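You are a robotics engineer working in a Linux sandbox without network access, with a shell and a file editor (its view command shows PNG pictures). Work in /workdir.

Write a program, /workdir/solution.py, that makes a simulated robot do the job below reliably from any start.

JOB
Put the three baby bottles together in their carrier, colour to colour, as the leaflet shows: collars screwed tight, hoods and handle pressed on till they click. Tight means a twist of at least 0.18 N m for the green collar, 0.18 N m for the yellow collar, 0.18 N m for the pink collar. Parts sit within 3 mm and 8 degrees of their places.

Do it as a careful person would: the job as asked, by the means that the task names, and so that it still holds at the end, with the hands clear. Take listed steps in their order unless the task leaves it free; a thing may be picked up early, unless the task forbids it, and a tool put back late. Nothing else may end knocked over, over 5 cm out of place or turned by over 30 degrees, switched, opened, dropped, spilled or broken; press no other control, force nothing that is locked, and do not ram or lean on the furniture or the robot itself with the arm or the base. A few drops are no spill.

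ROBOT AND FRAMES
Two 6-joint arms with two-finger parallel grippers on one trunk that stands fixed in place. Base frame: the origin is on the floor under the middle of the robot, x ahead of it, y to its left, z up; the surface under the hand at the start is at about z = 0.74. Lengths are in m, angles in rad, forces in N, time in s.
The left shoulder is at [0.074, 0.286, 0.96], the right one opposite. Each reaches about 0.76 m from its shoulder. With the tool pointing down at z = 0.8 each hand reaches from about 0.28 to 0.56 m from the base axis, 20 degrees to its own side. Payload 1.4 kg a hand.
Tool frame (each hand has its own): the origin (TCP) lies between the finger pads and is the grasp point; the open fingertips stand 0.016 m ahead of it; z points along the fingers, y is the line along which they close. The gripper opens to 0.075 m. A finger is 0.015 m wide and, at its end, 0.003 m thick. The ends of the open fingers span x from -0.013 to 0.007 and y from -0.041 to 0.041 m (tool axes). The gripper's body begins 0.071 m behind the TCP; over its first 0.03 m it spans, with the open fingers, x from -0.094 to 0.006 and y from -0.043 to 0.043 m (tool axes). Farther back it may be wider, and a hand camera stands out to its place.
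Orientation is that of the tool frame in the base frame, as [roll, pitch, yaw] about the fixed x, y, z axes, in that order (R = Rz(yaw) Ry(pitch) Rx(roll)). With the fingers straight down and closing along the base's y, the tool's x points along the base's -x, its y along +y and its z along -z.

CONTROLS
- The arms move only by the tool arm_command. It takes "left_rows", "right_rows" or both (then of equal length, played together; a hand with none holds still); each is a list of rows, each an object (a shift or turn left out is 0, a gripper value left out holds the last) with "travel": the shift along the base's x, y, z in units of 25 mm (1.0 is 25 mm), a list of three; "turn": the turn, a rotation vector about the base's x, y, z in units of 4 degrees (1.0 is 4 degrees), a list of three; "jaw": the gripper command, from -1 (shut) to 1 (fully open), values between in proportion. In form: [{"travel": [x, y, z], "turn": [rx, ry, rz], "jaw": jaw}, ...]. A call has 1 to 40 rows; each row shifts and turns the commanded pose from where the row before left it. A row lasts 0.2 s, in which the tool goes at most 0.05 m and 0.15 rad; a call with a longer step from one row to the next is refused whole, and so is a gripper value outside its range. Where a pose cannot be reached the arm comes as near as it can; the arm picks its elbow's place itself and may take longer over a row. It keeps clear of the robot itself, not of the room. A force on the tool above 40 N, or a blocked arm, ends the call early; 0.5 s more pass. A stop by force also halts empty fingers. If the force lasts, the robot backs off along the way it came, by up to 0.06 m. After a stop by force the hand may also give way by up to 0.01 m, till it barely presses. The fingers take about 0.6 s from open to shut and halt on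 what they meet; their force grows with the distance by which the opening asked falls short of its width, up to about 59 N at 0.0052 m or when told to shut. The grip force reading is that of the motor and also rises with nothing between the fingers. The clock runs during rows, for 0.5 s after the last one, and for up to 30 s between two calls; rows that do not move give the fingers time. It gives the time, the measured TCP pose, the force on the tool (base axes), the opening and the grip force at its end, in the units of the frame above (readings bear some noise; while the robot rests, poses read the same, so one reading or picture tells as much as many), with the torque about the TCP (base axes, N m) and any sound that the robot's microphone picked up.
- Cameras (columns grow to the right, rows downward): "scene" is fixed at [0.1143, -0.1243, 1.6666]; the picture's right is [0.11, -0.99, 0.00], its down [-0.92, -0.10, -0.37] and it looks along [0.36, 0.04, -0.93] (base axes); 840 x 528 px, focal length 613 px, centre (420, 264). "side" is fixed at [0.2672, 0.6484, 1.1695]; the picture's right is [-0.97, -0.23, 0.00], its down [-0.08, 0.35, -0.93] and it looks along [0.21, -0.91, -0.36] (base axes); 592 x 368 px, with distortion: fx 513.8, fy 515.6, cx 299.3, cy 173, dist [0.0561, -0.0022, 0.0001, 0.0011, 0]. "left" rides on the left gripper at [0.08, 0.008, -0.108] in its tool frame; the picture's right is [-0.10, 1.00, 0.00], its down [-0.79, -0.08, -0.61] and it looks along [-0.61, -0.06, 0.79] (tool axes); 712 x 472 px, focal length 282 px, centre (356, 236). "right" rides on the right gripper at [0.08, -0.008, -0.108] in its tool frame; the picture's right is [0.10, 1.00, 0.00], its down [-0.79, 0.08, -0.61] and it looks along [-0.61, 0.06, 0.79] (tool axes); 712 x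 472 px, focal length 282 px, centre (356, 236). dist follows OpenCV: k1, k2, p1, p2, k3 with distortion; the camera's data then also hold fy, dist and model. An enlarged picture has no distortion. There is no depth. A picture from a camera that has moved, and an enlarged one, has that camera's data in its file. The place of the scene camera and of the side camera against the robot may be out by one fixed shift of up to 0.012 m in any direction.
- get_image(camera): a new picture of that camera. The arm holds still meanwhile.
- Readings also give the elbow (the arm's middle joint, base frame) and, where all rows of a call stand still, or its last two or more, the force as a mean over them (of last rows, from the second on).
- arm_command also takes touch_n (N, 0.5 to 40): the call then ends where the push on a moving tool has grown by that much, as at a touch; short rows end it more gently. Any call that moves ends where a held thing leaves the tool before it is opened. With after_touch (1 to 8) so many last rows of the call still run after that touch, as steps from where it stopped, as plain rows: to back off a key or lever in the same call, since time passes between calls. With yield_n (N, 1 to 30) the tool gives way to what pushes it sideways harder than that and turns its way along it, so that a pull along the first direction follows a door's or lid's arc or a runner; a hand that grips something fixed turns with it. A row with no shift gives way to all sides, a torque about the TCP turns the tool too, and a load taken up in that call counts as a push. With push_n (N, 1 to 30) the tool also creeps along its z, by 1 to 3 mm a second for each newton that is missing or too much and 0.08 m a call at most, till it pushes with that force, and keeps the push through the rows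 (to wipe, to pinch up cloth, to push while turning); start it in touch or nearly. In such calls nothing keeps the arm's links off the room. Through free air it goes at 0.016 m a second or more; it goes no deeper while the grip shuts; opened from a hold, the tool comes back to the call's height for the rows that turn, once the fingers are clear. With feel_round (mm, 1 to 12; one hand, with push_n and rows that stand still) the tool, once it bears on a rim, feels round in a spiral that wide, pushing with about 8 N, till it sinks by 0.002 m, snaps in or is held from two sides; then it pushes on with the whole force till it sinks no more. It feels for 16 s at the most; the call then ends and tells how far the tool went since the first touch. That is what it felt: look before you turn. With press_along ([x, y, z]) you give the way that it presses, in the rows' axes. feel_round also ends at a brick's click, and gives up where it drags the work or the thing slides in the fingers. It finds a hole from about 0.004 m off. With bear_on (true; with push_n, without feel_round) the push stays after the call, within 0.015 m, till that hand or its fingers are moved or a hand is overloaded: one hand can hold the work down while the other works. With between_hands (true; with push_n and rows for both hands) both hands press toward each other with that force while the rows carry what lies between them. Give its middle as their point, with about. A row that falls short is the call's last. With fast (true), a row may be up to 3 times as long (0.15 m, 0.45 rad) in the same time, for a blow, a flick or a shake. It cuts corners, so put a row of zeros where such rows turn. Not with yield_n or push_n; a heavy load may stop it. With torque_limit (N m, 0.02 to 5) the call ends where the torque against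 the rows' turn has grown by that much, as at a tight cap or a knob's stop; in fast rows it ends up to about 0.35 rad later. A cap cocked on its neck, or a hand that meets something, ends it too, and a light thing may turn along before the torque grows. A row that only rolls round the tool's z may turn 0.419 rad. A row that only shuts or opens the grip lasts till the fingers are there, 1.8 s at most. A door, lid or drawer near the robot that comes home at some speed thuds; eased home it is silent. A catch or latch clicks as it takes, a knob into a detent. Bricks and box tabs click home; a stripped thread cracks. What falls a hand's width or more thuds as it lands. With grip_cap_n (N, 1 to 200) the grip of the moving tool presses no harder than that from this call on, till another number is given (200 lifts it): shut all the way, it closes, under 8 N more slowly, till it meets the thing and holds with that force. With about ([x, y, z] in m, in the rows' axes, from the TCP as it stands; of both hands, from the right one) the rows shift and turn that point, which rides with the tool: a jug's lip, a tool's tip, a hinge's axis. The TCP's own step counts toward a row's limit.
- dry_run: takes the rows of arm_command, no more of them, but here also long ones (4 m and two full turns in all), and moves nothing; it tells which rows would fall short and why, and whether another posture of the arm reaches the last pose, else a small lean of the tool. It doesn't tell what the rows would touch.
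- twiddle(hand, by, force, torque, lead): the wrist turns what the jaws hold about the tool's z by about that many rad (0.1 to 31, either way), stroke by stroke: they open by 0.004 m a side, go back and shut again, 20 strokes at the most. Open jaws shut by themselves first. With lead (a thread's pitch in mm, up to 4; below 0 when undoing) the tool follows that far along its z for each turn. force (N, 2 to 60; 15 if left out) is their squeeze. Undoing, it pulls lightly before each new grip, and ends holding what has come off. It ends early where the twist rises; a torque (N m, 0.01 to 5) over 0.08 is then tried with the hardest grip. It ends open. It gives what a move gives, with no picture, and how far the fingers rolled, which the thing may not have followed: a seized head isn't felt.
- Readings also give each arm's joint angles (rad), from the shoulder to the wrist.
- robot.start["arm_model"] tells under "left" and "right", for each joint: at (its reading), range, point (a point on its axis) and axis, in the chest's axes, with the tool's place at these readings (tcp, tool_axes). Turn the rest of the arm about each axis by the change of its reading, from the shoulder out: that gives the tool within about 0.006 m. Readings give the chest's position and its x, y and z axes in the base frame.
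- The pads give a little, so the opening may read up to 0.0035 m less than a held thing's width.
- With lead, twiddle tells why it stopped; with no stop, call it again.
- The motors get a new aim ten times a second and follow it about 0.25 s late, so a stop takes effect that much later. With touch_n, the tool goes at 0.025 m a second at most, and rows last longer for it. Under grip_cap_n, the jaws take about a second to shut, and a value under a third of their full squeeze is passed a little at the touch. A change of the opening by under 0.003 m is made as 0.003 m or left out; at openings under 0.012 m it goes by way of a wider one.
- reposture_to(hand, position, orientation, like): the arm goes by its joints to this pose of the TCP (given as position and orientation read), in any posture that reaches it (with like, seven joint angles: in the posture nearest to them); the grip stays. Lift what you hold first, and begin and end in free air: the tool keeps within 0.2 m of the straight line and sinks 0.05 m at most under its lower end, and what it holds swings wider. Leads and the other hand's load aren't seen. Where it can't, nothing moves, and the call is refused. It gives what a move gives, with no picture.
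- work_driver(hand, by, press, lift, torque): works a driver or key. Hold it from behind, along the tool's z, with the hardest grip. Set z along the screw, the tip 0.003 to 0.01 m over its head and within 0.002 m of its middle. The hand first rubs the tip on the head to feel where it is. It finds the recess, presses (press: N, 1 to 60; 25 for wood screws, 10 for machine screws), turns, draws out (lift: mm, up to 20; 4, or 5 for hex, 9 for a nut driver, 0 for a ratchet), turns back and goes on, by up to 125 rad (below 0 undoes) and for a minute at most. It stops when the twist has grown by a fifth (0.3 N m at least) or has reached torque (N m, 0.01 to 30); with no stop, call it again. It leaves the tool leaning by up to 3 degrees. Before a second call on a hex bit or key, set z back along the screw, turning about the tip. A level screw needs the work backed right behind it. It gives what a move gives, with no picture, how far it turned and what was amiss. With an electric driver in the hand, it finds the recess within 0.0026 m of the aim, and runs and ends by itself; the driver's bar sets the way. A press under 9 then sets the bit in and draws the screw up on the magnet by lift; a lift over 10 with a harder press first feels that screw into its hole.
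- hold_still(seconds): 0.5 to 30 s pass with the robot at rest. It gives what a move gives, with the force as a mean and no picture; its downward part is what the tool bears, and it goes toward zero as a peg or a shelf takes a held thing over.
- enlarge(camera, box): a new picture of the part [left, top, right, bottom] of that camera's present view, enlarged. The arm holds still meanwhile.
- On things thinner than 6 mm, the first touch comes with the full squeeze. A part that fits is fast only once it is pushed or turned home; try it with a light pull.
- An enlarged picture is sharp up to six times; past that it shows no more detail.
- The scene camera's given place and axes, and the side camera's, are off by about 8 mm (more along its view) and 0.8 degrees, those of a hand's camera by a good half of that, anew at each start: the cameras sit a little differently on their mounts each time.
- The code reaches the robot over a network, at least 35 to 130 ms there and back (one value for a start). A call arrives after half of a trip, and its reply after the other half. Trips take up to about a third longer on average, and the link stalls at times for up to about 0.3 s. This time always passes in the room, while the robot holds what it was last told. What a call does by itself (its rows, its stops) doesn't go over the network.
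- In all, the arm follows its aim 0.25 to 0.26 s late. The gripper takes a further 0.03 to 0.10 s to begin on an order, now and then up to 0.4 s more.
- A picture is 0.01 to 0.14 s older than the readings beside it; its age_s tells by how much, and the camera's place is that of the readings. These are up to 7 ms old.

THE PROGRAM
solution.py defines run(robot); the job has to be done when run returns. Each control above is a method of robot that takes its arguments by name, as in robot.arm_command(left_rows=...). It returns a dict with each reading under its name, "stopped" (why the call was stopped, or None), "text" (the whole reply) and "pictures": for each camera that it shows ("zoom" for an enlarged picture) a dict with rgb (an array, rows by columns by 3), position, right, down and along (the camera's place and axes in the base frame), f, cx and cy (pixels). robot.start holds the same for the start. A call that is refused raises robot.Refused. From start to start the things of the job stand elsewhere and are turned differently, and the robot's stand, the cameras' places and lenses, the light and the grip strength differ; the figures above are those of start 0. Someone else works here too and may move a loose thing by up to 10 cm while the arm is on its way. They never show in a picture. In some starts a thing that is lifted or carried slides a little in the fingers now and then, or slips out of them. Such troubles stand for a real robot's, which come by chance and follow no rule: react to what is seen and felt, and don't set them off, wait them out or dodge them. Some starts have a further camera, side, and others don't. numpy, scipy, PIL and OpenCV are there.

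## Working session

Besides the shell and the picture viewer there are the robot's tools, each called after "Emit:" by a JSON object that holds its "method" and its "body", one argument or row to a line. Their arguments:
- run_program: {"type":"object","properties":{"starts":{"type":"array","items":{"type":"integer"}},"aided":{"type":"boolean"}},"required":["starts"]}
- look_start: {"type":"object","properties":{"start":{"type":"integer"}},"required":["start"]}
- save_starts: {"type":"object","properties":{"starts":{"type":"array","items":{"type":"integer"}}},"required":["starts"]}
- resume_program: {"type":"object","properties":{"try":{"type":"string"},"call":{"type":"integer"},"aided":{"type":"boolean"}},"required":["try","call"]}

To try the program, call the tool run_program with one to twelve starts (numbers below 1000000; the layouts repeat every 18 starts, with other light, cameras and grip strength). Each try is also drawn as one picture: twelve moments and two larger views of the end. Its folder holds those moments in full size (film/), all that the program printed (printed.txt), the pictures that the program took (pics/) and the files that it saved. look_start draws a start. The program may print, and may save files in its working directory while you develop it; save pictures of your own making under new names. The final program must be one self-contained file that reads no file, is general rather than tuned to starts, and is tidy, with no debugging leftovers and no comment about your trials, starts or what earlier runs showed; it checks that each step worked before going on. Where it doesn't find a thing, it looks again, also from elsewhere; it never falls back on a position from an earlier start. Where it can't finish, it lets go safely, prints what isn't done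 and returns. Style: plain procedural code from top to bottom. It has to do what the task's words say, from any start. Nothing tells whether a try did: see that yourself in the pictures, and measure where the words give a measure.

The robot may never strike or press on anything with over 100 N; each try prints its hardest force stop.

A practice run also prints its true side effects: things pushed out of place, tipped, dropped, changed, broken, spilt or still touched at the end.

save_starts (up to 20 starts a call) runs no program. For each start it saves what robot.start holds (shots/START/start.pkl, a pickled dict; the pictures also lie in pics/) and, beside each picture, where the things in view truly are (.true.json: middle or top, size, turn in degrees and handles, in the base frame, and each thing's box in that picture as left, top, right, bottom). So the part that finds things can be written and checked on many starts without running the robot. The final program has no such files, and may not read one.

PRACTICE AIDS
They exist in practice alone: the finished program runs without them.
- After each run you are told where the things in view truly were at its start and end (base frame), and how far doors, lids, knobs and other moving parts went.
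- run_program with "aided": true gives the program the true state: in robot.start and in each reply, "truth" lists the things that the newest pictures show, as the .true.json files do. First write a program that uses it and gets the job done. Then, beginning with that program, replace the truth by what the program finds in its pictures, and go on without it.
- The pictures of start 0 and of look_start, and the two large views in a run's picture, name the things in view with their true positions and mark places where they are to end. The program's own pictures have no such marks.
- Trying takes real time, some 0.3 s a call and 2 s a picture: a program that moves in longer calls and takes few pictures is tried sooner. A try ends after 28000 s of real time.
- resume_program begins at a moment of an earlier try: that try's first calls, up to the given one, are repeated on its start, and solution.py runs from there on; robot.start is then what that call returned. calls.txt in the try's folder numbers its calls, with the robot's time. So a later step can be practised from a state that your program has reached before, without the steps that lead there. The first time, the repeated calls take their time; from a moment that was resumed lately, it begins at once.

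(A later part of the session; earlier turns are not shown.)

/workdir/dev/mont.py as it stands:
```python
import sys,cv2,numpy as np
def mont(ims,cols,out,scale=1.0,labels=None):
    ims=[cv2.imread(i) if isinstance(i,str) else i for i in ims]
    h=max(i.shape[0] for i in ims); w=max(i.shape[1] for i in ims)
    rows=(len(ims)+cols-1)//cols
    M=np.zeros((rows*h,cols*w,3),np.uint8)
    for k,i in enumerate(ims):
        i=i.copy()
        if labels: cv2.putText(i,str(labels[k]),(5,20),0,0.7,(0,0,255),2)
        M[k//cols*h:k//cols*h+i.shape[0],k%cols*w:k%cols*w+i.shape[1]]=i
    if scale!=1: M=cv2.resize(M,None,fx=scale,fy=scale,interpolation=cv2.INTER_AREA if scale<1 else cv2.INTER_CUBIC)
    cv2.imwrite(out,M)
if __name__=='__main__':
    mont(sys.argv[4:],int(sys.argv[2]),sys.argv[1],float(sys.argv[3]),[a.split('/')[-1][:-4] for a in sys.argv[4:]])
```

View /workdir/runs/060_start3609/film.png

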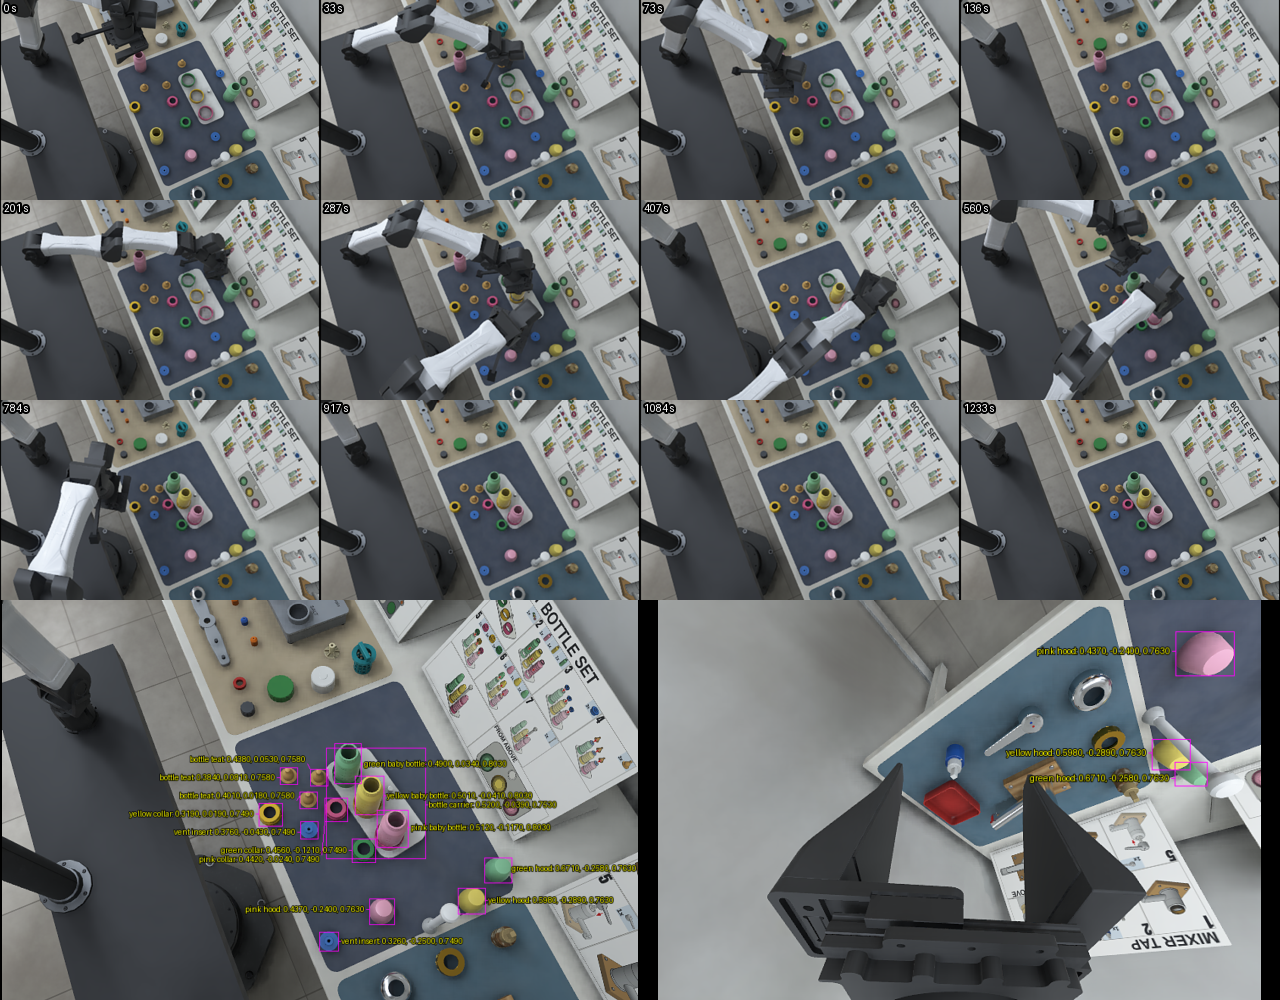

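```bash
cd /workdir; ls runs/060_start3609 runs/060_start3609/film; ls runs/060_start3609/pics | wc -l; ls runs/060_start3609/pics | head -20; sed -n 1,200p runs/060_start3609/calls.txt | awk '{printf "%s:%s:%s ", $1,$2,substr($4,1,3)} END{print ""}'; cat dev/hooks.py
```

```text
runs/060_start3609:
calls.txt
film
film.png
pics
printed.txt
solution.py

runs/060_start3609/film:
00_0s.png
01_33s.png
02_73s.png
03_136s.png
04_201s.png
05_287s.png
06_407s.png
07_560s.png
08_784s.png
09_917s.png
10_1084s.png
11_1233s.png
792
000_left.json
000_left.png
000_right.json
000_right.png
000_scene.json
000_scene.png
000_side.json
000_side.png
001_scene.json
001_scene.png
002_left.json
002_left.png
003_right.json
003_right.png
005_zoom.json
005_zoom.png
006_zoom.json
006_zoom.png
007_zoom.json
007_zoom.png
1:0.1:get 2:0.3:get 3:0.4:get 4:2.9:arm 5:3.0:enl 6:3.2:enl 7:3.3:enl 8:3.4:enl 9:7.2:arm 10:7.3:enl 11:7.5:get 12:9.6:arm 13:9.7:enl 14:9.8:get 15:13.5:arm 16:15.4:arm 17:15.5:enl 18:15.6:get 19:17.7:arm 20:17.8:enl 21:17.9:get 22:21.6:arm 23:27.0:arm 24:30.8:arm 25:30.9:get 26:32.9:arm 27:33.0:enl 28:33.9:arm 29:36.9:arm 30:40.4:arm 31:43.6:arm 32:47.0:arm 33:47.1:enl 34:50.0:arm 35:51.2:arm 36:51.3:enl 37:56.1:arm 38:56.3:enl 39:60.4:arm 40:61.4:arm 41:63.2:arm 42:67.9:arm 43:68.0:enl 44:68.1:enl 45:68.2:enl 46:68.3:enl 47:72.6:arm 48:72.8:get 49:73.2:enl 50:77.3:arm 51:80.2:arm 52:81.5:hol 53:81.6:get 54:83.1:arm 55:84.4:hol 56:84.5:enl 57:85.5:arm 58:86.8:hol 59:90.0:arm 60:91.3:hol 61:95.5:arm 62:96.8:hol 63:96.9:enl 64:98.5:arm 65:99.5:arm 66:101.1:arm 67:102.8:arm 68:104.2:arm 69:104.3:enl 70:105.8:arm 71:107.1:hol 72:135.9:arm 73:137.8:arm 74:138.8:arm 75:142.9:arm 76:144.2:hol 77:144.3:get 78:158.9:arm 79:161.0:arm 80:165.7:arm 81:167.0:hol 82:167.1:get 83:168.8:arm 84:170.1:hol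 85:170.2:enl 86:171.1:arm 87:172.4:hol 88:176.0:arm 89:177.3:hol 90:179.5:arm 91:180.8:hol 92:184.7:arm 93:186.0:hol 94:190.3:arm 95:191.6:hol 96:191.7:enl 97:192.7:arm 98:194.0:hol 99:197.3:arm 100:198.6:hol 101:200.9:arm 102:202.2:hol 103:204.4:arm 104:205.7:hol 105:205.8:enl 106:208.2:arm 107:209.5:hol 108:210.7:arm 109:212.0:hol 110:212.1:enl 111:216.6:arm 112:216.8:enl 113:220.5:arm 114:221.3:arm 115:222.7:arm 116:228.7:arm 117:228.8:enl 118:228.9:enl 119:229.1:enl 120:229.2:enl 121:233.0:arm 122:233.1:get 123:233.6:enl 124:240.6:arm 125:241.8:arm 126:246.7:arm 127:246.7:get 128:249.2:arm 129:249.3:enl 130:250.3:arm 131:253.5:arm 132:256.6:arm 133:259.6:arm 134:259.7:enl 135:262.1:arm 136:263.4:arm 137:263.4:enl 138:266.9:arm 139:270.3:arm 140:270.4:enl 141:270.6:enl 142:273.4:arm 143:276.2:arm 144:279.6:arm 145:280.5:arm 146:281.3:arm 147:282.1:arm 148:282.9:arm 149:283.7:arm 150:286.9:arm 151:287.0:enl 152:287.1:enl 153:290.5:arm 154:291.3:arm 155:294.6:arm 156:295.4:arm 157:298.6:arm 158:301.8:arm 159:301.9:enl 160:302.0:enl 161:306.0:arm 162:306.8:arm 163:306.9:enl 164:307.1:enl 165:309.5:arm 166:309.6:enl 167:309.7:enl 168:311.6:arm 169:311.6:enl 170:311.8:enl 171:314.6:arm 172:322.4:arm 173:323.4:arm 174:326.4:arm 175:327.7:hol 176:327.8:get 177:330.1:arm 178:330.2:enl 179:331.1:arm 180:334.2:arm 181:337.4:arm 182:337.5:enl 183:339.8:arm 184:341.8:arm 185:341.9:enl 186:345.9:arm 187:349.8:arm 188:349.9:enl 189:350.0:enl 190:353.1:arm 191:355.8:arm 192:356.6:arm 193:357.4:arm 194:357.5:enl 195:357.6:enl 196:361.1:arm 197:361.9:arm 198:365.0:arm 199:365.9:arm 200:366.7:arm 
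from tools import *
import tools,traceback,os
KEEP=True
class Counting:
    def __init__(s,r,n=0): s.r=r; s.n=n; s.start=r.start; s.Refused=r.Refused; s.truth=None; s.spent={}
    def __getattr__(s,k):
        def f(**a):
            s.n+=1; t=time.time(); r=getattr(s.r,k)(**a); c=s.spent.setdefault(k,[0,0]); c[0]+=1; c[1]+=time.time()-t
            if r.get('truth'): s.truth=r['truth']
            return r
        return f
def fmt(a):
    if isinstance(a,np.ndarray): return np.array2string(a,precision=3 if abs(a).max()<1.3 and a.size==3 or a.size==2 and abs(a).max()<.8 else 1,suppress_small=True)
    if isinstance(a,float): return ('%.4f' if abs(a)<.08 else '%.2f')%a
    if isinstance(a,dict): return ' '.join(f'{k}={fmt(v)}' for k,v in a.items())
    return str(a)
def install(robot,n=0,pictures=True):
    R=Counting(robot,n); log=open('log.txt','w'); T0=time.time()
    def hook(*a,view=None,quiet=False,truth=None,checkpoint=None,keep=False):
        if keep:
            if KEEP and (len(keep)>1 or any(p['holder'] for p in job['parts'])): tools.keep(keep,'%03d'%(job.get('n',0)+1))
            return
        s=' '.join(fmt(x) for x in a)
        if view is not None:
            if pictures or not quiet: draw(view,f'c{R.n} '+s[:60])
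            s+=f" [v{job.get('n')} {view['camera']} "+' '.join(f"{p['kind'][:2]}{f:.2f}/{n}" for p in job['parts'] for c,f,n in p.get('per',[]) if c==view['camera'] and n and (view['f']>400 and view['camera']!='scene' or f<.5))+']'
        if truth is not None and R.truth:
            tp=[t for t in truth_parts(R.truth) if t[0]==truth['kind'] and t[1]==truth['colour']]
            if tp:
                t=min(tp,key=lambda t:np.linalg.norm(t[2][:3,3]-part_pose(truth)[:3,3]))[3]; s+=f" TRUE {t['centre'][:2]} z{t['foot_top_z'][0]} y{t['yaw']} t{t['tilt']}"
        if checkpoint:
            d={k:v for k,v in job.items() if k not in('robot','dev','reply')}; d['last']={k:v for k,v in job['reply'].items() if k not in('pictures','truth')}
            pickle.dump(d,open(f'c{R.n}.pkl','wb')); s+=f' <{checkpoint} c{R.n}>'
        print(f"{time.time()-T0:.0f}s c{R.n} t{job['reply']['t']:.0f}",s,file=log,flush=True)
        if a and isinstance(a[0],str) and a[0].split()[0].isupper() and a[0]!='REPLY': print(f'c{R.n}',s[:200])
    job['dev']=hook
    return R,log,T0
def restore(R,path):
    d=pickle.load(open(path,'rb')); job.update(d); job.update(robot=R,reply=d['last'])
def guarded(f,robot,path=None,pictures=True):
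    R,log,T0=install(robot,int(os.path.basename(path)[1:-4]) if path else 0,pictures)
    if path: restore(R,path)
    try: f(R)
    except Exception: s=traceback.format_exc(); print(s[-500:]); print(s,file=log)
    print('real %.0fs'%(time.time()-T0),'calls',R.n,'cpu %.0f'%time.process_time(),'rss',__import__('resource').getrusage(0).ru_maxrss//1000); log.close()
```

```bash
cd /workdir && sed -n 200,480p runs/060_start3609/calls.txt | awk '{printf "%s:%s:%s ", $1,$2,substr($4,1,3)} END{print ""}'; grep -v "arm_command$\|enlarge$\|get_image$\|hold_still$" runs/060_start3609/calls.txt | head -20; ls runs/060_start3609/pics/*.png | xargs -n1 basename | sed 's/.png//' | tr '\n' ' ' | head -c 5000; cat runs/060_start3609/pics/053_left.json; cat m.sh
```

```text
200:366.7:arm 201:367.5:arm 202:368.3:arm 203:369.1:arm 204:372.1:arm 205:372.2:enl 206:372.4:enl 207:375.1:arm 208:375.2:enl 209:375.3:enl 210:377.0:arm 211:377.1:enl 212:377.2:enl 213:380.1:arm 214:386.6:arm 215:388.6:arm 216:389.9:hol 217:390.0:get 218:392.8:arm 219:394.1:hol 220:394.2:enl 221:396.4:arm 222:397.7:hol 223:402.8:arm 224:404.1:hol 225:407.1:arm 226:408.4:hol 227:411.6:arm 228:412.9:hol 229:416.9:arm 230:418.2:hol 231:418.3:enl 232:419.5:arm 233:420.8:hol 234:424.0:arm 235:425.3:hol 236:429.0:arm 237:430.3:hol 238:433.5:arm 239:434.8:hol 240:438.0:arm 241:439.4:hol 242:439.4:enl 243:442.6:arm 244:443.9:hol 245:445.4:arm 246:446.7:hol 247:446.8:enl 248:451.7:arm 249:453.0:hol 250:454.2:arm 251:458.3:arm 252:458.4:enl 253:458.5:enl 254:460.1:enl 255:460.4:get 256:460.6:get 257:461.9:get 258:466.6:arm 259:468.7:arm 260:474.0:arm 261:474.1:enl 262:474.3:enl 263:477.2:arm 264:478.0:arm 265:480.8:arm 266:483.1:arm 267:485.7:arm 268:486.5:arm 269:487.3:arm 270:490.3:arm 271:490.4:enl 272:490.5:enl 273:494.7:arm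 274:495.5:arm 275:496.4:arm 276:497.2:arm 277:498.0:arm 278:498.8:arm 279:499.6:arm 280:500.4:arm 281:501.2:arm 282:501.3:enl 283:501.4:enl 284:503.8:arm 285:503.9:enl 286:504.0:enl 287:505.6:arm 288:505.7:enl 289:505.9:enl 290:508.7:arm 291:514.6:arm 292:515.4:arm 293:519.9:arm 294:520.0:get 295:525.8:arm 296:525.9:get 297:527.7:arm 298:527.8:enl 299:528.8:arm 300:531.8:arm 301:534.8:arm 302:535.0:enl 303:537.3:arm 304:538.8:arm 305:538.9:enl 306:542.9:arm 307:547.0:arm 308:547.1:enl 309:547.2:enl 310:548.7:arm 311:549.5:arm 312:551.7:arm 313:554.8:arm 314:555.6:arm 315:556.4:arm 316:559.4:arm 317:560.2:arm 318:563.5:arm 319:563.6:enl 320:563.7:enl 321:567.1:arm 322:567.9:arm 323:570.9:arm 324:573.9:arm 325:576.8:arm 326:577.6:arm 327:577.7:enl 328:577.8:enl 329:581.4:arm 330:584.4:arm 331:587.4:arm 332:588.2:arm 333:589.0:arm 334:591.8:arm 335:592.6:arm 336:593.5:arm 337:594.3:arm 338:594.4:enl 339:594.5:enl 340:598.1:arm 341:601.1:arm 342:601.9:arm 343:605.1:arm 344:605.9:arm 345:606.8:arm 346:607.6:arm 347:608.4:arm 348:609.2:arm 349:609.3:enl 350:609.4:enl 351:610.8:arm 352:610.9:enl 353:611.0:enl 354:613.2:arm 355:617.6:arm 356:620.9:arm 357:621.0:enl 358:625.3:arm 359:625.4:get 360:625.9:enl 361:626.0:enl 362:634.6:arm 363:636.8:arm 364:638.1:hol 365:638.1:get 366:640.0:arm 367:640.1:enl 368:641.4:arm 369:641.5:enl 370:644.0:arm 371:644.8:arm 372:645.9:arm 373:647.5:arm 374:651.0:arm 375:651.1:enl 376:651.2:enl 377:651.4:enl 378:651.6:enl 379:655.4:arm 380:655.5:get 381:656.0:enl 382:665.5:arm 383:667.5:arm 384:672.1:arm 385:673.5:hol 386:673.5:get 387:675.3:arm 388:675.4:enl 389:676.5:arm 390:679.8:arm 391:683.0:arm 392:686.3:arm 393:686.4:enl 394:690.1:arm 395:691.4:arm 396:692.7:hol 397:692.8:enl 398:696.1:arm 399:697.1:arm 400:698.5:arm 401:703.3:arm 402:703.4:enl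 403:703.5:enl 404:703.6:enl 405:703.8:enl 406:709.0:arm 407:709.1:enl 408:709.2:enl 409:709.3:enl 410:709.4:enl 411:715.0:arm 412:717.3:arm 413:717.4:enl 414:717.5:enl 415:717.6:enl 416:717.8:enl 417:722.3:arm 418:725.4:arm 419:725.5:enl 420:725.7:enl 421:725.8:enl 422:725.9:enl 423:731.4:arm 424:734.5:arm 425:734.6:enl 426:734.7:enl 427:734.9:enl 428:735.0:enl 429:739.6:arm 430:741.4:arm 431:741.5:enl 432:741.6:enl 433:741.7:enl 434:741.8:enl 435:745.4:arm 436:747.1:arm 437:747.2:enl 438:747.3:enl 439:747.4:enl 440:747.5:enl 441:751.7:arm 442:754.6:arm 443:754.7:enl 444:754.9:enl 445:755.0:enl 446:755.1:enl 447:761.4:arm 448:764.3:arm 449:764.4:enl 450:764.5:enl 451:764.6:enl 452:764.8:enl 453:769.8:arm 454:773.4:arm 455:773.5:enl 456:773.6:enl 457:773.7:enl 458:773.8:enl 459:779.9:arm 460:783.5:arm 461:783.6:enl 462:783.7:enl 463:783.9:enl 464:784.0:enl 465:789.4:arm 466:789.5:enl 467:789.6:enl 468:789.7:enl 469:789.9:enl 470:795.1:arm 471:795.2:enl 472:795.4:enl 473:795.5:enl 474:795.6:enl 475:801.5:arm 476:803.9:arm 477:804.0:enl 478:804.2:enl 479:804.3:enl 480:804.4:enl 
000_left 000_right 000_scene 000_side 001_scene 002_left 003_right 005_zoom 006_zoom 007_zoom 008_zoom 011_zoom 012_left 014_zoom 015_left 019_zoom 020_right 022_zoom 023_right 029_left 032_zoom 040_zoom 043_zoom 046_zoom 053_zoom 054_zoom 055_zoom 056_zoom 058_left 059_zoom 065_left 068_zoom 078_zoom 085_zoom 095_right 101_left 105_zoom 118_zoom 128_zoom 134_zoom 136_zoom 142_zoom 143_zoom 144_zoom 145_zoom 147_right 148_zoom 153_left 155_zoom 161_zoom 164_zoom 168_zoom 169_zoom 180_zoom 181_zoom 188_zoom 189_zoom 193_zoom 194_zoom 196_zoom 197_zoom 199_zoom 200_zoom 207_right 209_zoom 213_zoom 217_zoom 220_zoom 221_zoom 226_zoom 227_zoom 238_zoom 239_zoom 241_zoom 242_zoom 244_zoom 245_zoom 251_right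 254_zoom 266_zoom 278_zoom 283_zoom 289_zoom 290_zoom 291_zoom 292_left 293_right 294_left 298_zoom 299_zoom 309_zoom 310_zoom 320_zoom 321_zoom 324_zoom 325_zoom 327_zoom 328_zoom 333_right 335_right 337_zoom 342_zoom 345_zoom 348_zoom 349_zoom 360_zoom 361_zoom 368_zoom 369_zoom 380_zoom 381_zoom 391_zoom 392_zoom 394_zoom 395_zoom 399_zoom 402_right 403_zoom 404_zoom 408_right 410_zoom 412_zoom 418_zoom 419_zoom 420_zoom 421_zoom 423_right 424_zoom 430_left 432_zoom 437_zoom 441_zoom 447_zoom 448_zoom 449_zoom 450_zoom 452_zoom 453_zoom 454_zoom 455_zoom 458_zoom 459_zoom 460_zoom 461_zoom 464_zoom 465_zoom 466_zoom 467_zoom 470_zoom 471_zoom 472_zoom 473_zoom 477_zoom 478_zoom 479_zoom 480_zoom 483_zoom 484_zoom 485_zoom 486_zoom 489_zoom 490_zoom 491_zoom 492_zoom 495_zoom 496_zoom 497_zoom 498_zoom 501_zoom 502_zoom 503_zoom 504_zoom 508_zoom 509_zoom 510_zoom 511_zoom 513_zoom 514_zoom 515_zoom 516_zoom 518_zoom 519_zoom 520_zoom 521_zoom 524_zoom 525_zoom 526_zoom 527_zoom 530_zoom 531_zoom 532_zoom 533_zoom 536_zoom 537_zoom 538_zoom 539_zoom 543_zoom 544_zoom 545_zoom 546_zoom 549_zoom 550_zoom 551_zoom 552_zoom 555_zoom 556_zoom 557_zoom 558_zoom 561_zoom 562_zoom 563_zoom 564_zoom 567_zoom 568_zoom 569_zoom 570_zoom 574_zoom 575_zoom 576_zoom 577_zoom 579_zoom 580_zoom 581_zoom 582_zoom 584_zoom 585_zoom 586_zoom 587_zoom 590_zoom 591_zoom 592_zoom 593_zoom 596_zoom 597_zoom 598_zoom 599_zoom 602_zoom 603_zoom 604_zoom 605_zoom 608_zoom 609_zoom 610_zoom 611_zoom 615_zoom 616_zoom 617_zoom 618_zoom 621_zoom 622_zoom 623_zoom 624_zoom 627_zoom 628_zoom 629_zoom 630_zoom 633_zoom 634_zoom 635_zoom 636_zoom 639_zoom 640_zoom 641_zoom 642_zoom 644_zoom 645_zoom 646_zoom 647_zoom 650_zoom 651_zoom 652_zoom 653_zoom 656_zoom 657_zoom 658_zoom 659_zoom 662_zoom 663_zoom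 664_zoom 665_zoom 668_zoom 669_zoom 670_zoom 671_zoom 674_zoom 675_zoom 676_zoom 677_zoom 680_zoom 681_zoom 682_zoom 683_zoom 686_zoom 687_zoom 688_zoom 689_zoom 693_zoom 694_zoom 695_zoom 696_zoom 699_zoom 700_zoom 701_zoom 702_zoom 705_zoom 706_zoom 707_zoom 708_zoom 710_zoom 711_zoom 712_zoom 713_zoom 715_zoom 716_zoom 717_zoom 718_zoom 721_zoom 722_zoom 723_zoom 724_zoom 727_zoom 728_zoom 729_zoom 730_zoom 734_zoom 735_zoom 736_zoom 737_zoom 740_zoom 741_zoom 742_zoom 743_zoom 746_zoom 747_zoom 748_zoom 749_zoom 752_zoom 753_zoom 754_zoom 755_zoom 758_zoom 759_zoom 760_zoom 761_zoom 764_zoom 765_zoom 766_zoom 767_zoom 770_zoom 771_zoom 772_zoom 773_zoom 776_zoom 777_zoom 778_zoom 779_zoom 781_zoom 782_zoom 783_zoom 784_zoom 787_zoom 788_zoom 789_zoom 790_zoom 793_zoom 794_zoom 795_zoom 796_zoom 799_zoom 800_zoom 801_zoom 802_zoom 805_zoom 806_zoom 807_zoom 808_zoom 811_zoom 812_zoom 813_zoom 814_zoom 817_zoom 818_zoom 819_zoom 820_zoom 824_zoom 825_zoom 826_zoom 827_zoom 830_zoom 831_zoom 832_zoom 833_zoom 836_zoom 837_zoom 838_zoom 839_zoom #!/bin/bash
# m.sh run cols scale n1 n2 ... : montage of debug pictures
r=$1; c=$2; s=$3; shift 3; f=""
for n in "$@"; do f="$f $(ls runs/$r/v$(printf %03d $n).jpg)"; done
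python3 -c "
import sys; sys.path.insert(0,'dev')
from mont import mont
mont(sys.argv[1:],$c,'view/a.png',$s)" $fcat: runs/060_start3609/pics/053_left.json: No such file or directory
```

```bash
cd /workdir && cat dev/mont.py; cat > pm.sh <<'E'
#!/bin/bash
# pm.sh run cols scale n1 n2 ... : montage of a try's own pictures
r=$1; c=$2; s=$3; shift 3; f=""
for n in "$@"; do f="$f $(ls runs/$r/pics/$(printf %03d $n)_*.png | head -1)"; done
python3 -c "
import sys,cv2,numpy as np,os
ims=[]
for f in sys.argv[1:]:
    im=cv2.resize(cv2.imread(f),(int(712*$s),int(472*$s)),interpolation=cv2.INTER_AREA); cv2.putText(im,os.path.basename(f)[:-4],(3,14),0,.5,(0,255,255),1); ims.append(im)
while len(ims)%$c: ims.append(0*ims[0])
cv2.imwrite('view/a.png',np.vstack([np.hstack(ims[i:i+$c]) for i in range(0,len(ims),$c)]))" $f
E
chmod +x pm.sh; ./pm.sh 060_start3609 4 0.6 65 68 78 85 95 101 105 118 128 134 136 147; cat runs/060_start3609/pics/065_left.json
```

```text
import sys,cv2,numpy as np
def mont(ims,cols,out,scale=1.0,labels=None):
    ims=[cv2.imread(i) if isinstance(i,str) else i for i in ims]
    h=max(i.shape[0] for i in ims); w=max(i.shape[1] for i in ims)
    rows=(len(ims)+cols-1)//cols
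    M=np.zeros((rows*h,cols*w,3),np.uint8)
    for k,i in enumerate(ims):
        i=i.copy()
        if labels: cv2.putText(i,str(labels[k]),(5,20),0,0.7,(0,0,255),2)
        M[k//cols*h:k//cols*h+i.shape[0],k%cols*w:k%cols*w+i.shape[1]]=i
    if scale!=1: M=cv2.resize(M,None,fx=scale,fy=scale,interpolation=cv2.INTER_AREA if scale<1 else cv2.INTER_CUBIC)
    cv2.imwrite(out,M)
if __name__=='__main__':
    mont(sys.argv[4:],int(sys.argv[2]),sys.argv[1],float(sys.argv[3]),[a.split('/')[-1][:-4] for a in sys.argv[4:]])
{"position": [0.5758, 0.0886, 0.809], "right": [0.6187, 0.7784, 0.1068], "down": [-0.0619, -0.0873, 0.9943], "along": [0.7832, -0.6217, -0.0058], "f": 281.6, "cx": 356.0, "cy": 236.0, "age_s": 0.04}
```

View /workdir/view/a.png

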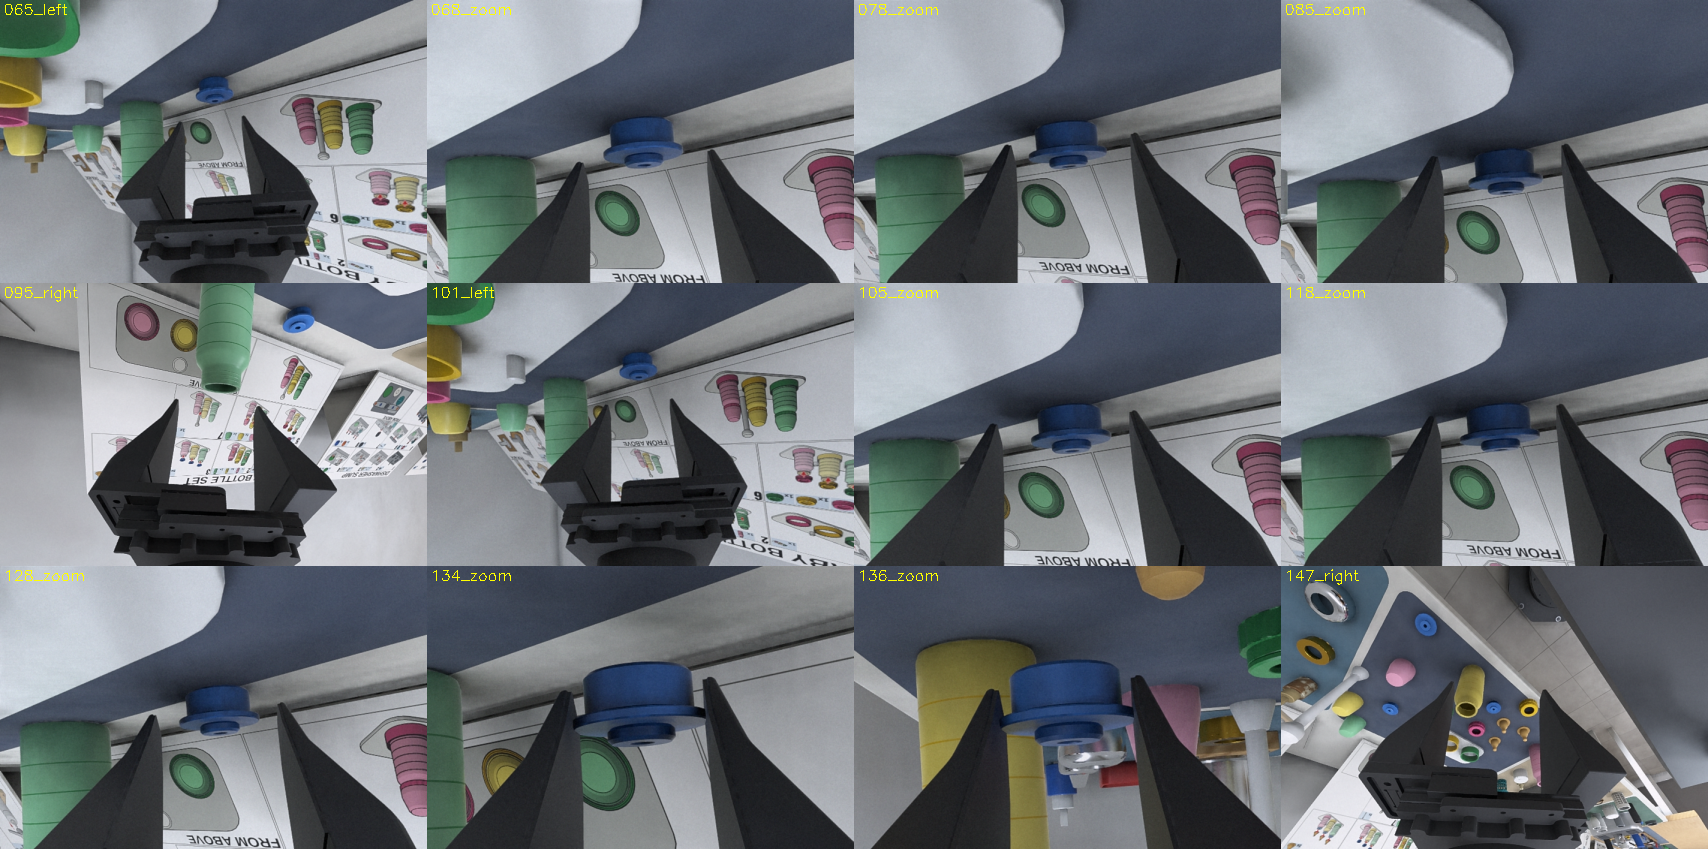

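```bash
cd /workdir && ./pm.sh 060_start3609 4 0.6 251 254 266 278 283 289 290 291 292 293 294 298 402 408 410 412 418 423 424 430 432 437 441 447; for n in 251_right 254_zoom 266_zoom 278_zoom 283_zoom 430_left 432_zoom 437_zoom 441_zoom; do echo $n; cat runs/060_start3609/pics/$n.json | cut -c1-150; echo; done
```

```text
251_right
{"position": [0.5788, -0.1911, 0.8691], "right": [-0.6639, 0.7457, 0.0569], "down": [0.1015, 0.0145, 0.9947], "along": [0.741, 0.6662, -0.0854], "f": 

254_zoom
{"position": [0.571, -0.1907, 0.8061], "right": [-0.6704, 0.7401, 0.0532], "down": [0.0946, 0.0141, 0.9954], "along": [0.736, 0.6724, -0.0794], "f": 5

266_zoom
{"position": [0.5906, -0.1836, 0.819], "right": [-0.6744, 0.7378, 0.0297], "down": [0.0492, 0.0048, 0.9988], "along": [0.7367, 0.675, -0.0395], "f": 5

278_zoom
{"position": [0.5885, -0.1867, 0.8105], "right": [-0.6679, 0.7433, 0.0391], "down": [0.0685, 0.0091, 0.9976], "along": [0.7412, 0.6689, -0.057], "f": 

283_zoom
{"position": [0.5955, -0.186, 0.8465], "right": [-0.6684, 0.7433, 0.0268], "down": [0.0444, 0.004, 0.999], "along": [0.7425, 0.669, -0.0357], "f": 364

430_left
{"position": [0.4133, -0.0298, 0.9517], "right": [0.7139, 0.6967, 0.0694], "down": [0.0459, -0.1454, 0.9883], "along": [0.6987, -0.7024, -0.1358], "f"

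432_zoom
{"position": [0.4125, -0.0285, 0.928], "right": [0.7271, 0.6822, 0.0767], "down": [0.0585, -0.1728, 0.9833], "along": [0.684, -0.7105, -0.1656], "f": 

437_zoom
{"position": [0.4133, -0.0296, 0.9202], "right": [0.7371, 0.6716, 0.0751], "down": [0.049, -0.164, 0.9852], "along": [0.674, -0.7225, -0.1538], "f": 5

441_zoom
{"position": [0.4158, -0.0306, 0.9537], "right": [0.7358, 0.6728, 0.0773], "down": [0.0368, -0.1536, 0.9874], "along": [0.6763, -0.7237, -0.1377], "f"
```

View /workdir/view/a.png

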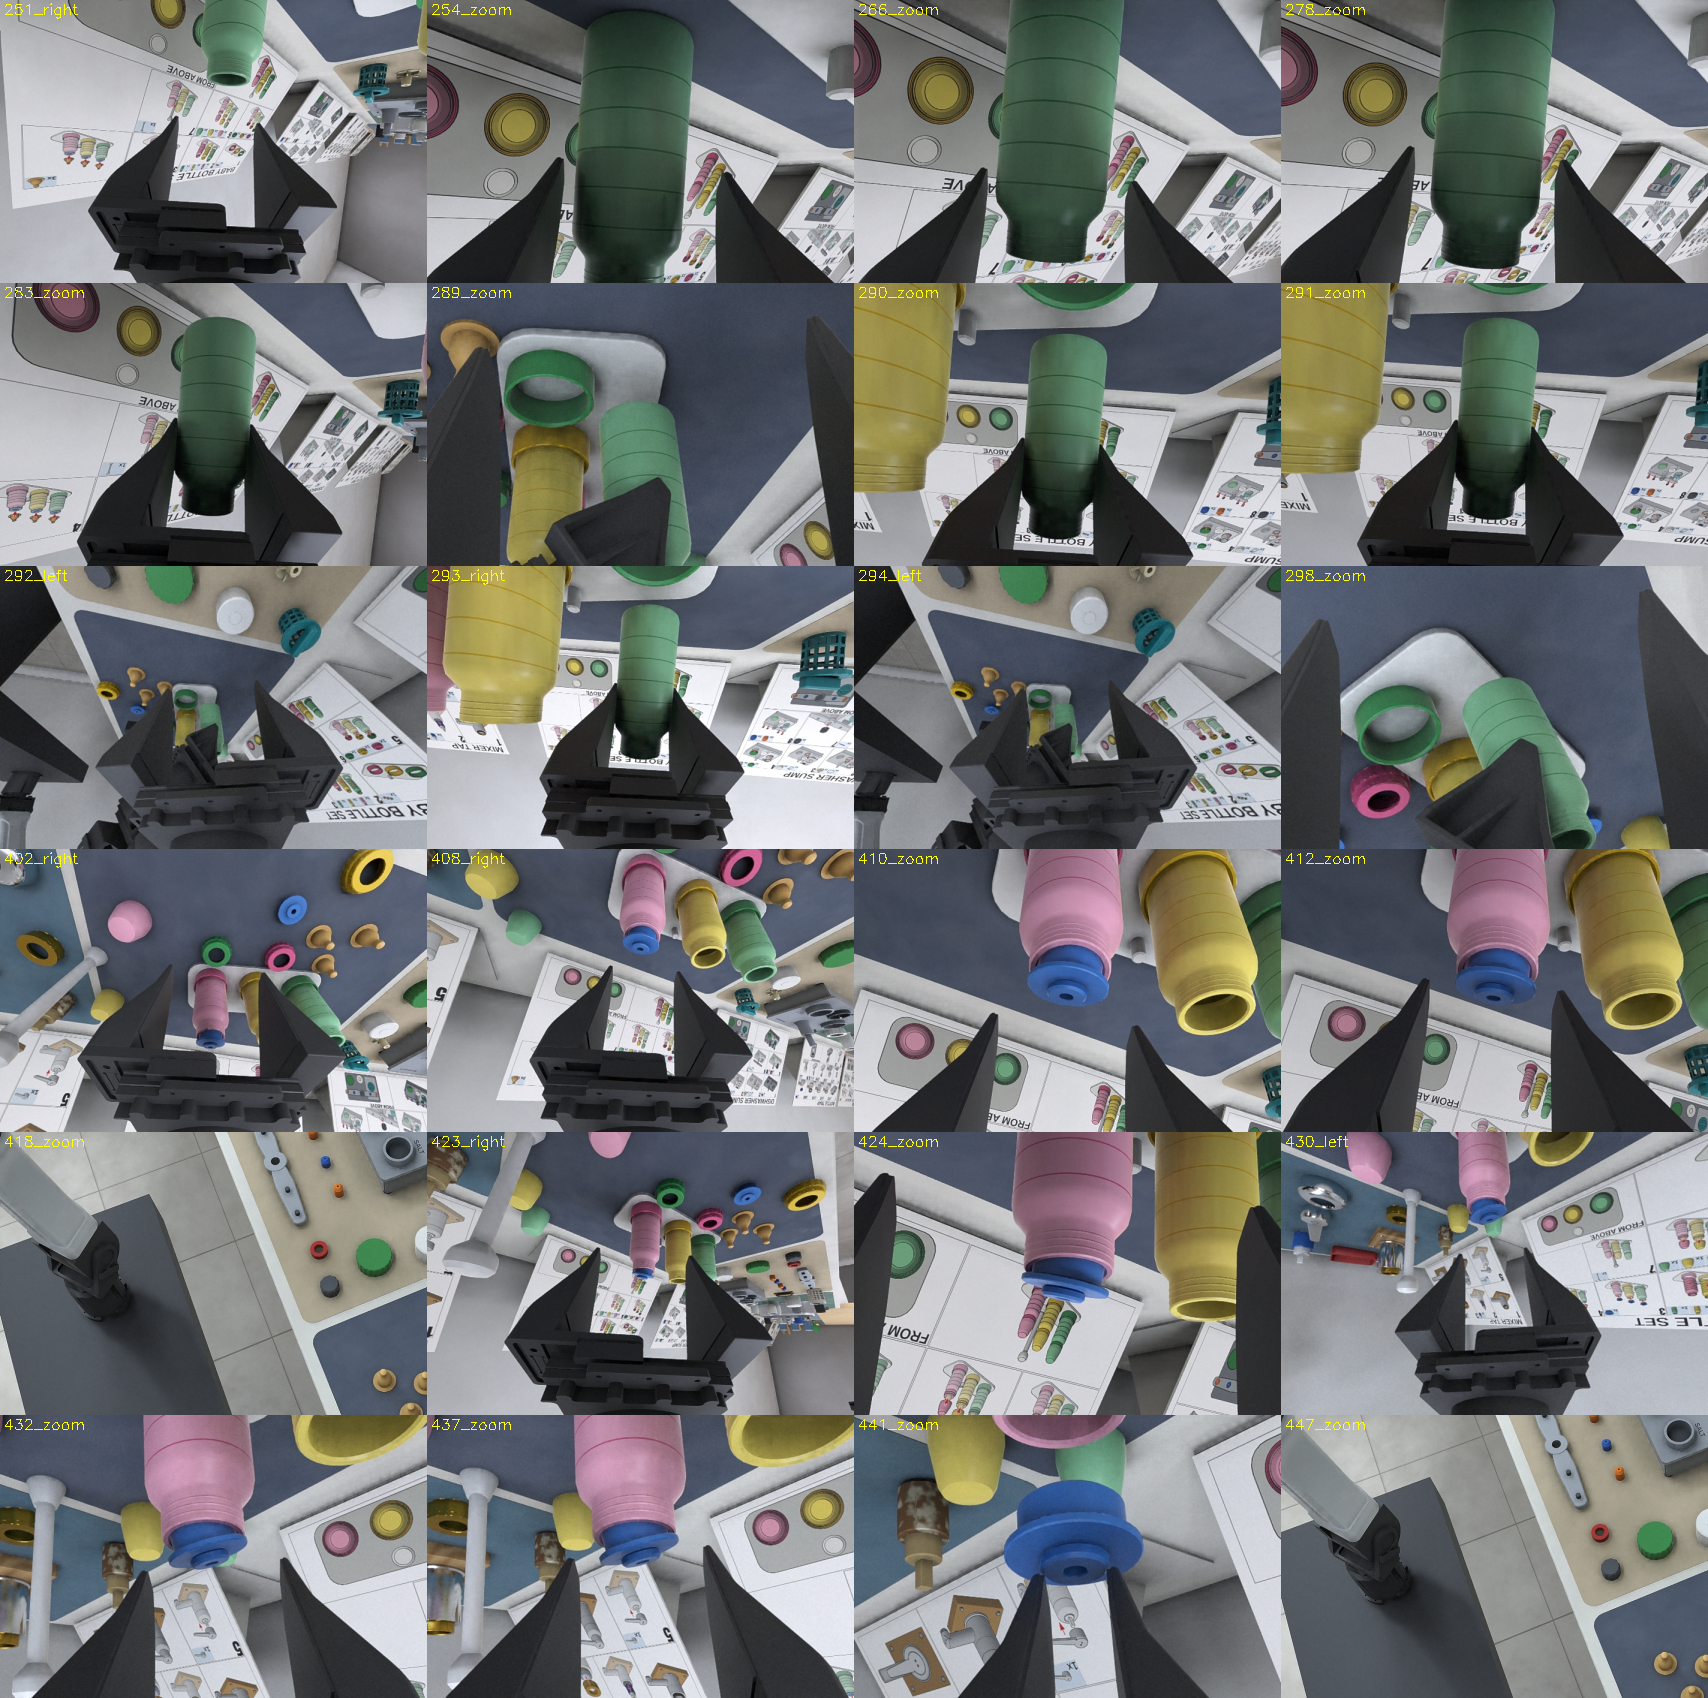

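```bash
cd /workdir && for r in 047 048 049 050 051 052 053 054 055 056 057 058 059; do for d in runs/${r}_*; do [ -f $d/log.txt ] && echo "$d $(grep -c 'sits blue vent' $d/log.txt) $(grep -c 'ASKEW blue vent' $d/log.txt) $(grep -c 'sits amber teat' $d/log.txt) $(grep -c 'ASKEW amber teat' $d/log.txt)"; done; done | awk '{a+=$2;b+=$3;c+=$4;d+=$5; if($3+$5>0) print} END{print a,b,c,d}'; grep -h "ASKEW" runs/04[7-9]_*/log.txt runs/05*/log.txt | cut -c1-170
```

```text
runs/047_start46 3 0 3 1
runs/047_start48 3 0 3 1
runs/047_start52 3 0 3 1
runs/049_start54 3 0 2 1
191 0 188 4
820s c544 t804 ASKEW amber teat 9.7 1.5 21.8 0.89 TRUE [0.552, -0.024] z0.854 y-99.0 t22
461s c307 t420 ASKEW amber teat 6.0 2.9 13.0 0.85 TRUE [0.509, 0.087] z0.859 y-161.0 t13
442s c311 t392 ASKEW amber teat 9.5 1.7 21.0 0.98 TRUE [0.451, 0.035] z0.855 y-132.0 t21
1366s c729 t1161 ASKEW amber teat 0.8 1.9 5.3 0.96 TRUE [0.521, -0.104] z0.861 y-104.0 t5
2351s c984 t1506 ASKEW white handle 1.1 -0.8 14.3 0.63
2407s c1022 t1565 ASKEW white handle 2.7 0.0 16.0 0.65
```

```bash
cd /workdir && ./pm.sh 060_start3609 4 0.6 380 381 391 392 394 395 403 404; ls runs/060_start3608/pics/*.png | xargs -n1 basename | sed 's/.png//' | tr '\n' ' ' | head -c 2400
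```

```text
000_left 000_right 000_scene 000_side 001_scene 002_left 003_right 006_zoom 007_zoom 008_zoom 009_zoom 012_zoom 013_left 015_zoom 016_left 020_zoom 021_right 023_zoom 024_right 030_right 032_zoom 039_zoom 042_zoom 046_zoom 047_zoom 057_zoom 058_zoom 061_zoom 062_zoom 064_zoom 065_zoom 068_zoom 069_zoom 075_right 078_zoom 080_zoom 083_zoom 087_zoom 088_zoom 1000_zoom 1002_zoom 1003_zoom 1005_zoom 1009_zoom 100_zoom 1015_zoom 1018_zoom 101_zoom 1025_zoom 1028_zoom 1043_zoom 1046_zoom 1047_zoom 1056_zoom 1057_zoom 1059_zoom 1060_zoom 1062_zoom 1063_zoom 1069_right 1071_zoom 1074_zoom 1077_zoom 107_zoom 1080_zoom 1081_zoom 1089_zoom 108_zoom 1090_zoom 1100_zoom 1101_zoom 110_zoom 1111_zoom 1112_zoom 111_zoom 1121_zoom 1122_zoom 1125_zoom 1126_zoom 1128_zoom 1129_zoom 1132_zoom 1133_zoom 1138_zoom 1139_zoom 113_zoom 1142_right 1144_zoom 1147_zoom 114_zoom 1150_zoom 1153_zoom 1154_zoom 1159_zoom 1160_zoom 1164_zoom 1165_zoom 1167_zoom 1168_zoom 1170_zoom 1171_zoom 1174_zoom 1175_zoom 1180_zoom 1181_zoom 1184_right 1186_zoom 1189_zoom 1193_zoom 1197_zoom 1198_zoom 1206_zoom 1207_zoom 1209_zoom 1210_zoom 1215_zoom 1216_zoom 121_right 1225_zoom 1226_zoom 1230_left 1232_zoom 1234_zoom 1237_zoom 1240_zoom 1241_zoom 1253_zoom 1255_zoom 125_zoom 1261_zoom 1262_zoom 1264_zoom 1265_zoom 1267_zoom 1268_zoom 1276_zoom 1278_left 1279_zoom 1280_zoom 1282_zoom 1284_right 1285_zoom 1286_zoom 1288_zoom 128_zoom 1290_right 1291_zoom 1292_zoom 134_zoom 136_zoom 142_zoom 143_zoom 144_zoom 145_zoom 148_right 149_zoom 153_right 156_zoom 163_zoom 166_zoom 171_zoom 172_zoom 176_zoom 177_zoom 181_zoom 182_zoom 184_zoom 185_zoom 187_zoom 188_zoom 196_right 199_zoom 201_zoom 204_zoom 208_zoom 209_zoom 220_zoom 221_zoom 226_zoom 227_zoom 229_zoom 230_zoom 236_left 238_zoom 241_zoom 244_zoom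 248_zoom 249_zoom 258_zoom 259_zoom 261_zoom 262_zoom 267_left 269_zoom 273_zoom 277_zoom 280_zoom 281_zoom 289_zoom 290_zoom 298_zoom 299_zoom 301_zoom 302_zoom 313_zoom 314_zoom 316_zoom 317_zoom 321_zoom 324_left 325_zoom 326_zoom 330_left 332_zoom 333_zoom 339_zoom 340_zoom 341_zoom 342_zoom 344_left 345_zoom 348_left 350_zoom 352_zoom 359_zoom 360_zoom 361_zoom 362_zoom 364_left 365_zoom 370_right 372_zoom 374_zoom 380_zoom 381_zoom 382_zoom 383_zoom 386_left 387_zoom 392_right 394_zoom 396_zoom 399_zoom 402_zoom 403_zoom 404_zoom 405_zoom 416_zoom 417_zoom 424_zoom 425_zoom 427_zoom 428_zoom 433_le
```

View /workdir/view/a.png

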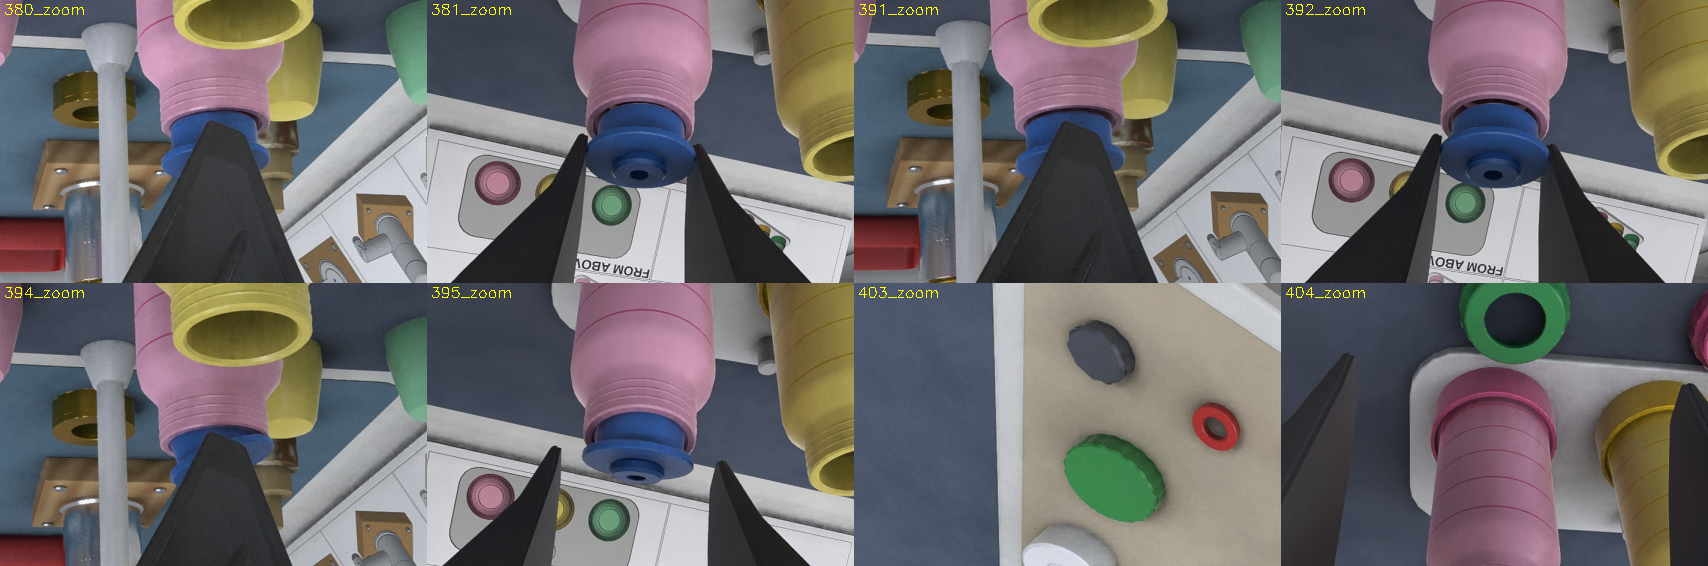

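```bash
cd /workdir && ./pm.sh 060_start3608 4 0.6 298 299 313 314 316 317 321 325 326 332 333 345 350 352 365 372 374 387 394 396 399 402 403 404; grep -h "FORGET blue vent" runs/04[7-9]_*/log.txt runs/05*/log.txt | cut -c1-120 | awk '$NF+0>0.8 || $0 ~ /0\.8[0-9]*\]/'
```

```text
1420s c753 t1194 FORGET blue vent [ 0.519 -0.091  0.848]
328s c261 t375 FORGET blue vent [ 0.402 -0.004  0.887]
192s c141 t224 FORGET blue vent [ 0.354 -0.251  0.859]
166s c123 t183 FORGET blue vent [ 0.377 -0.046  0.903]
```

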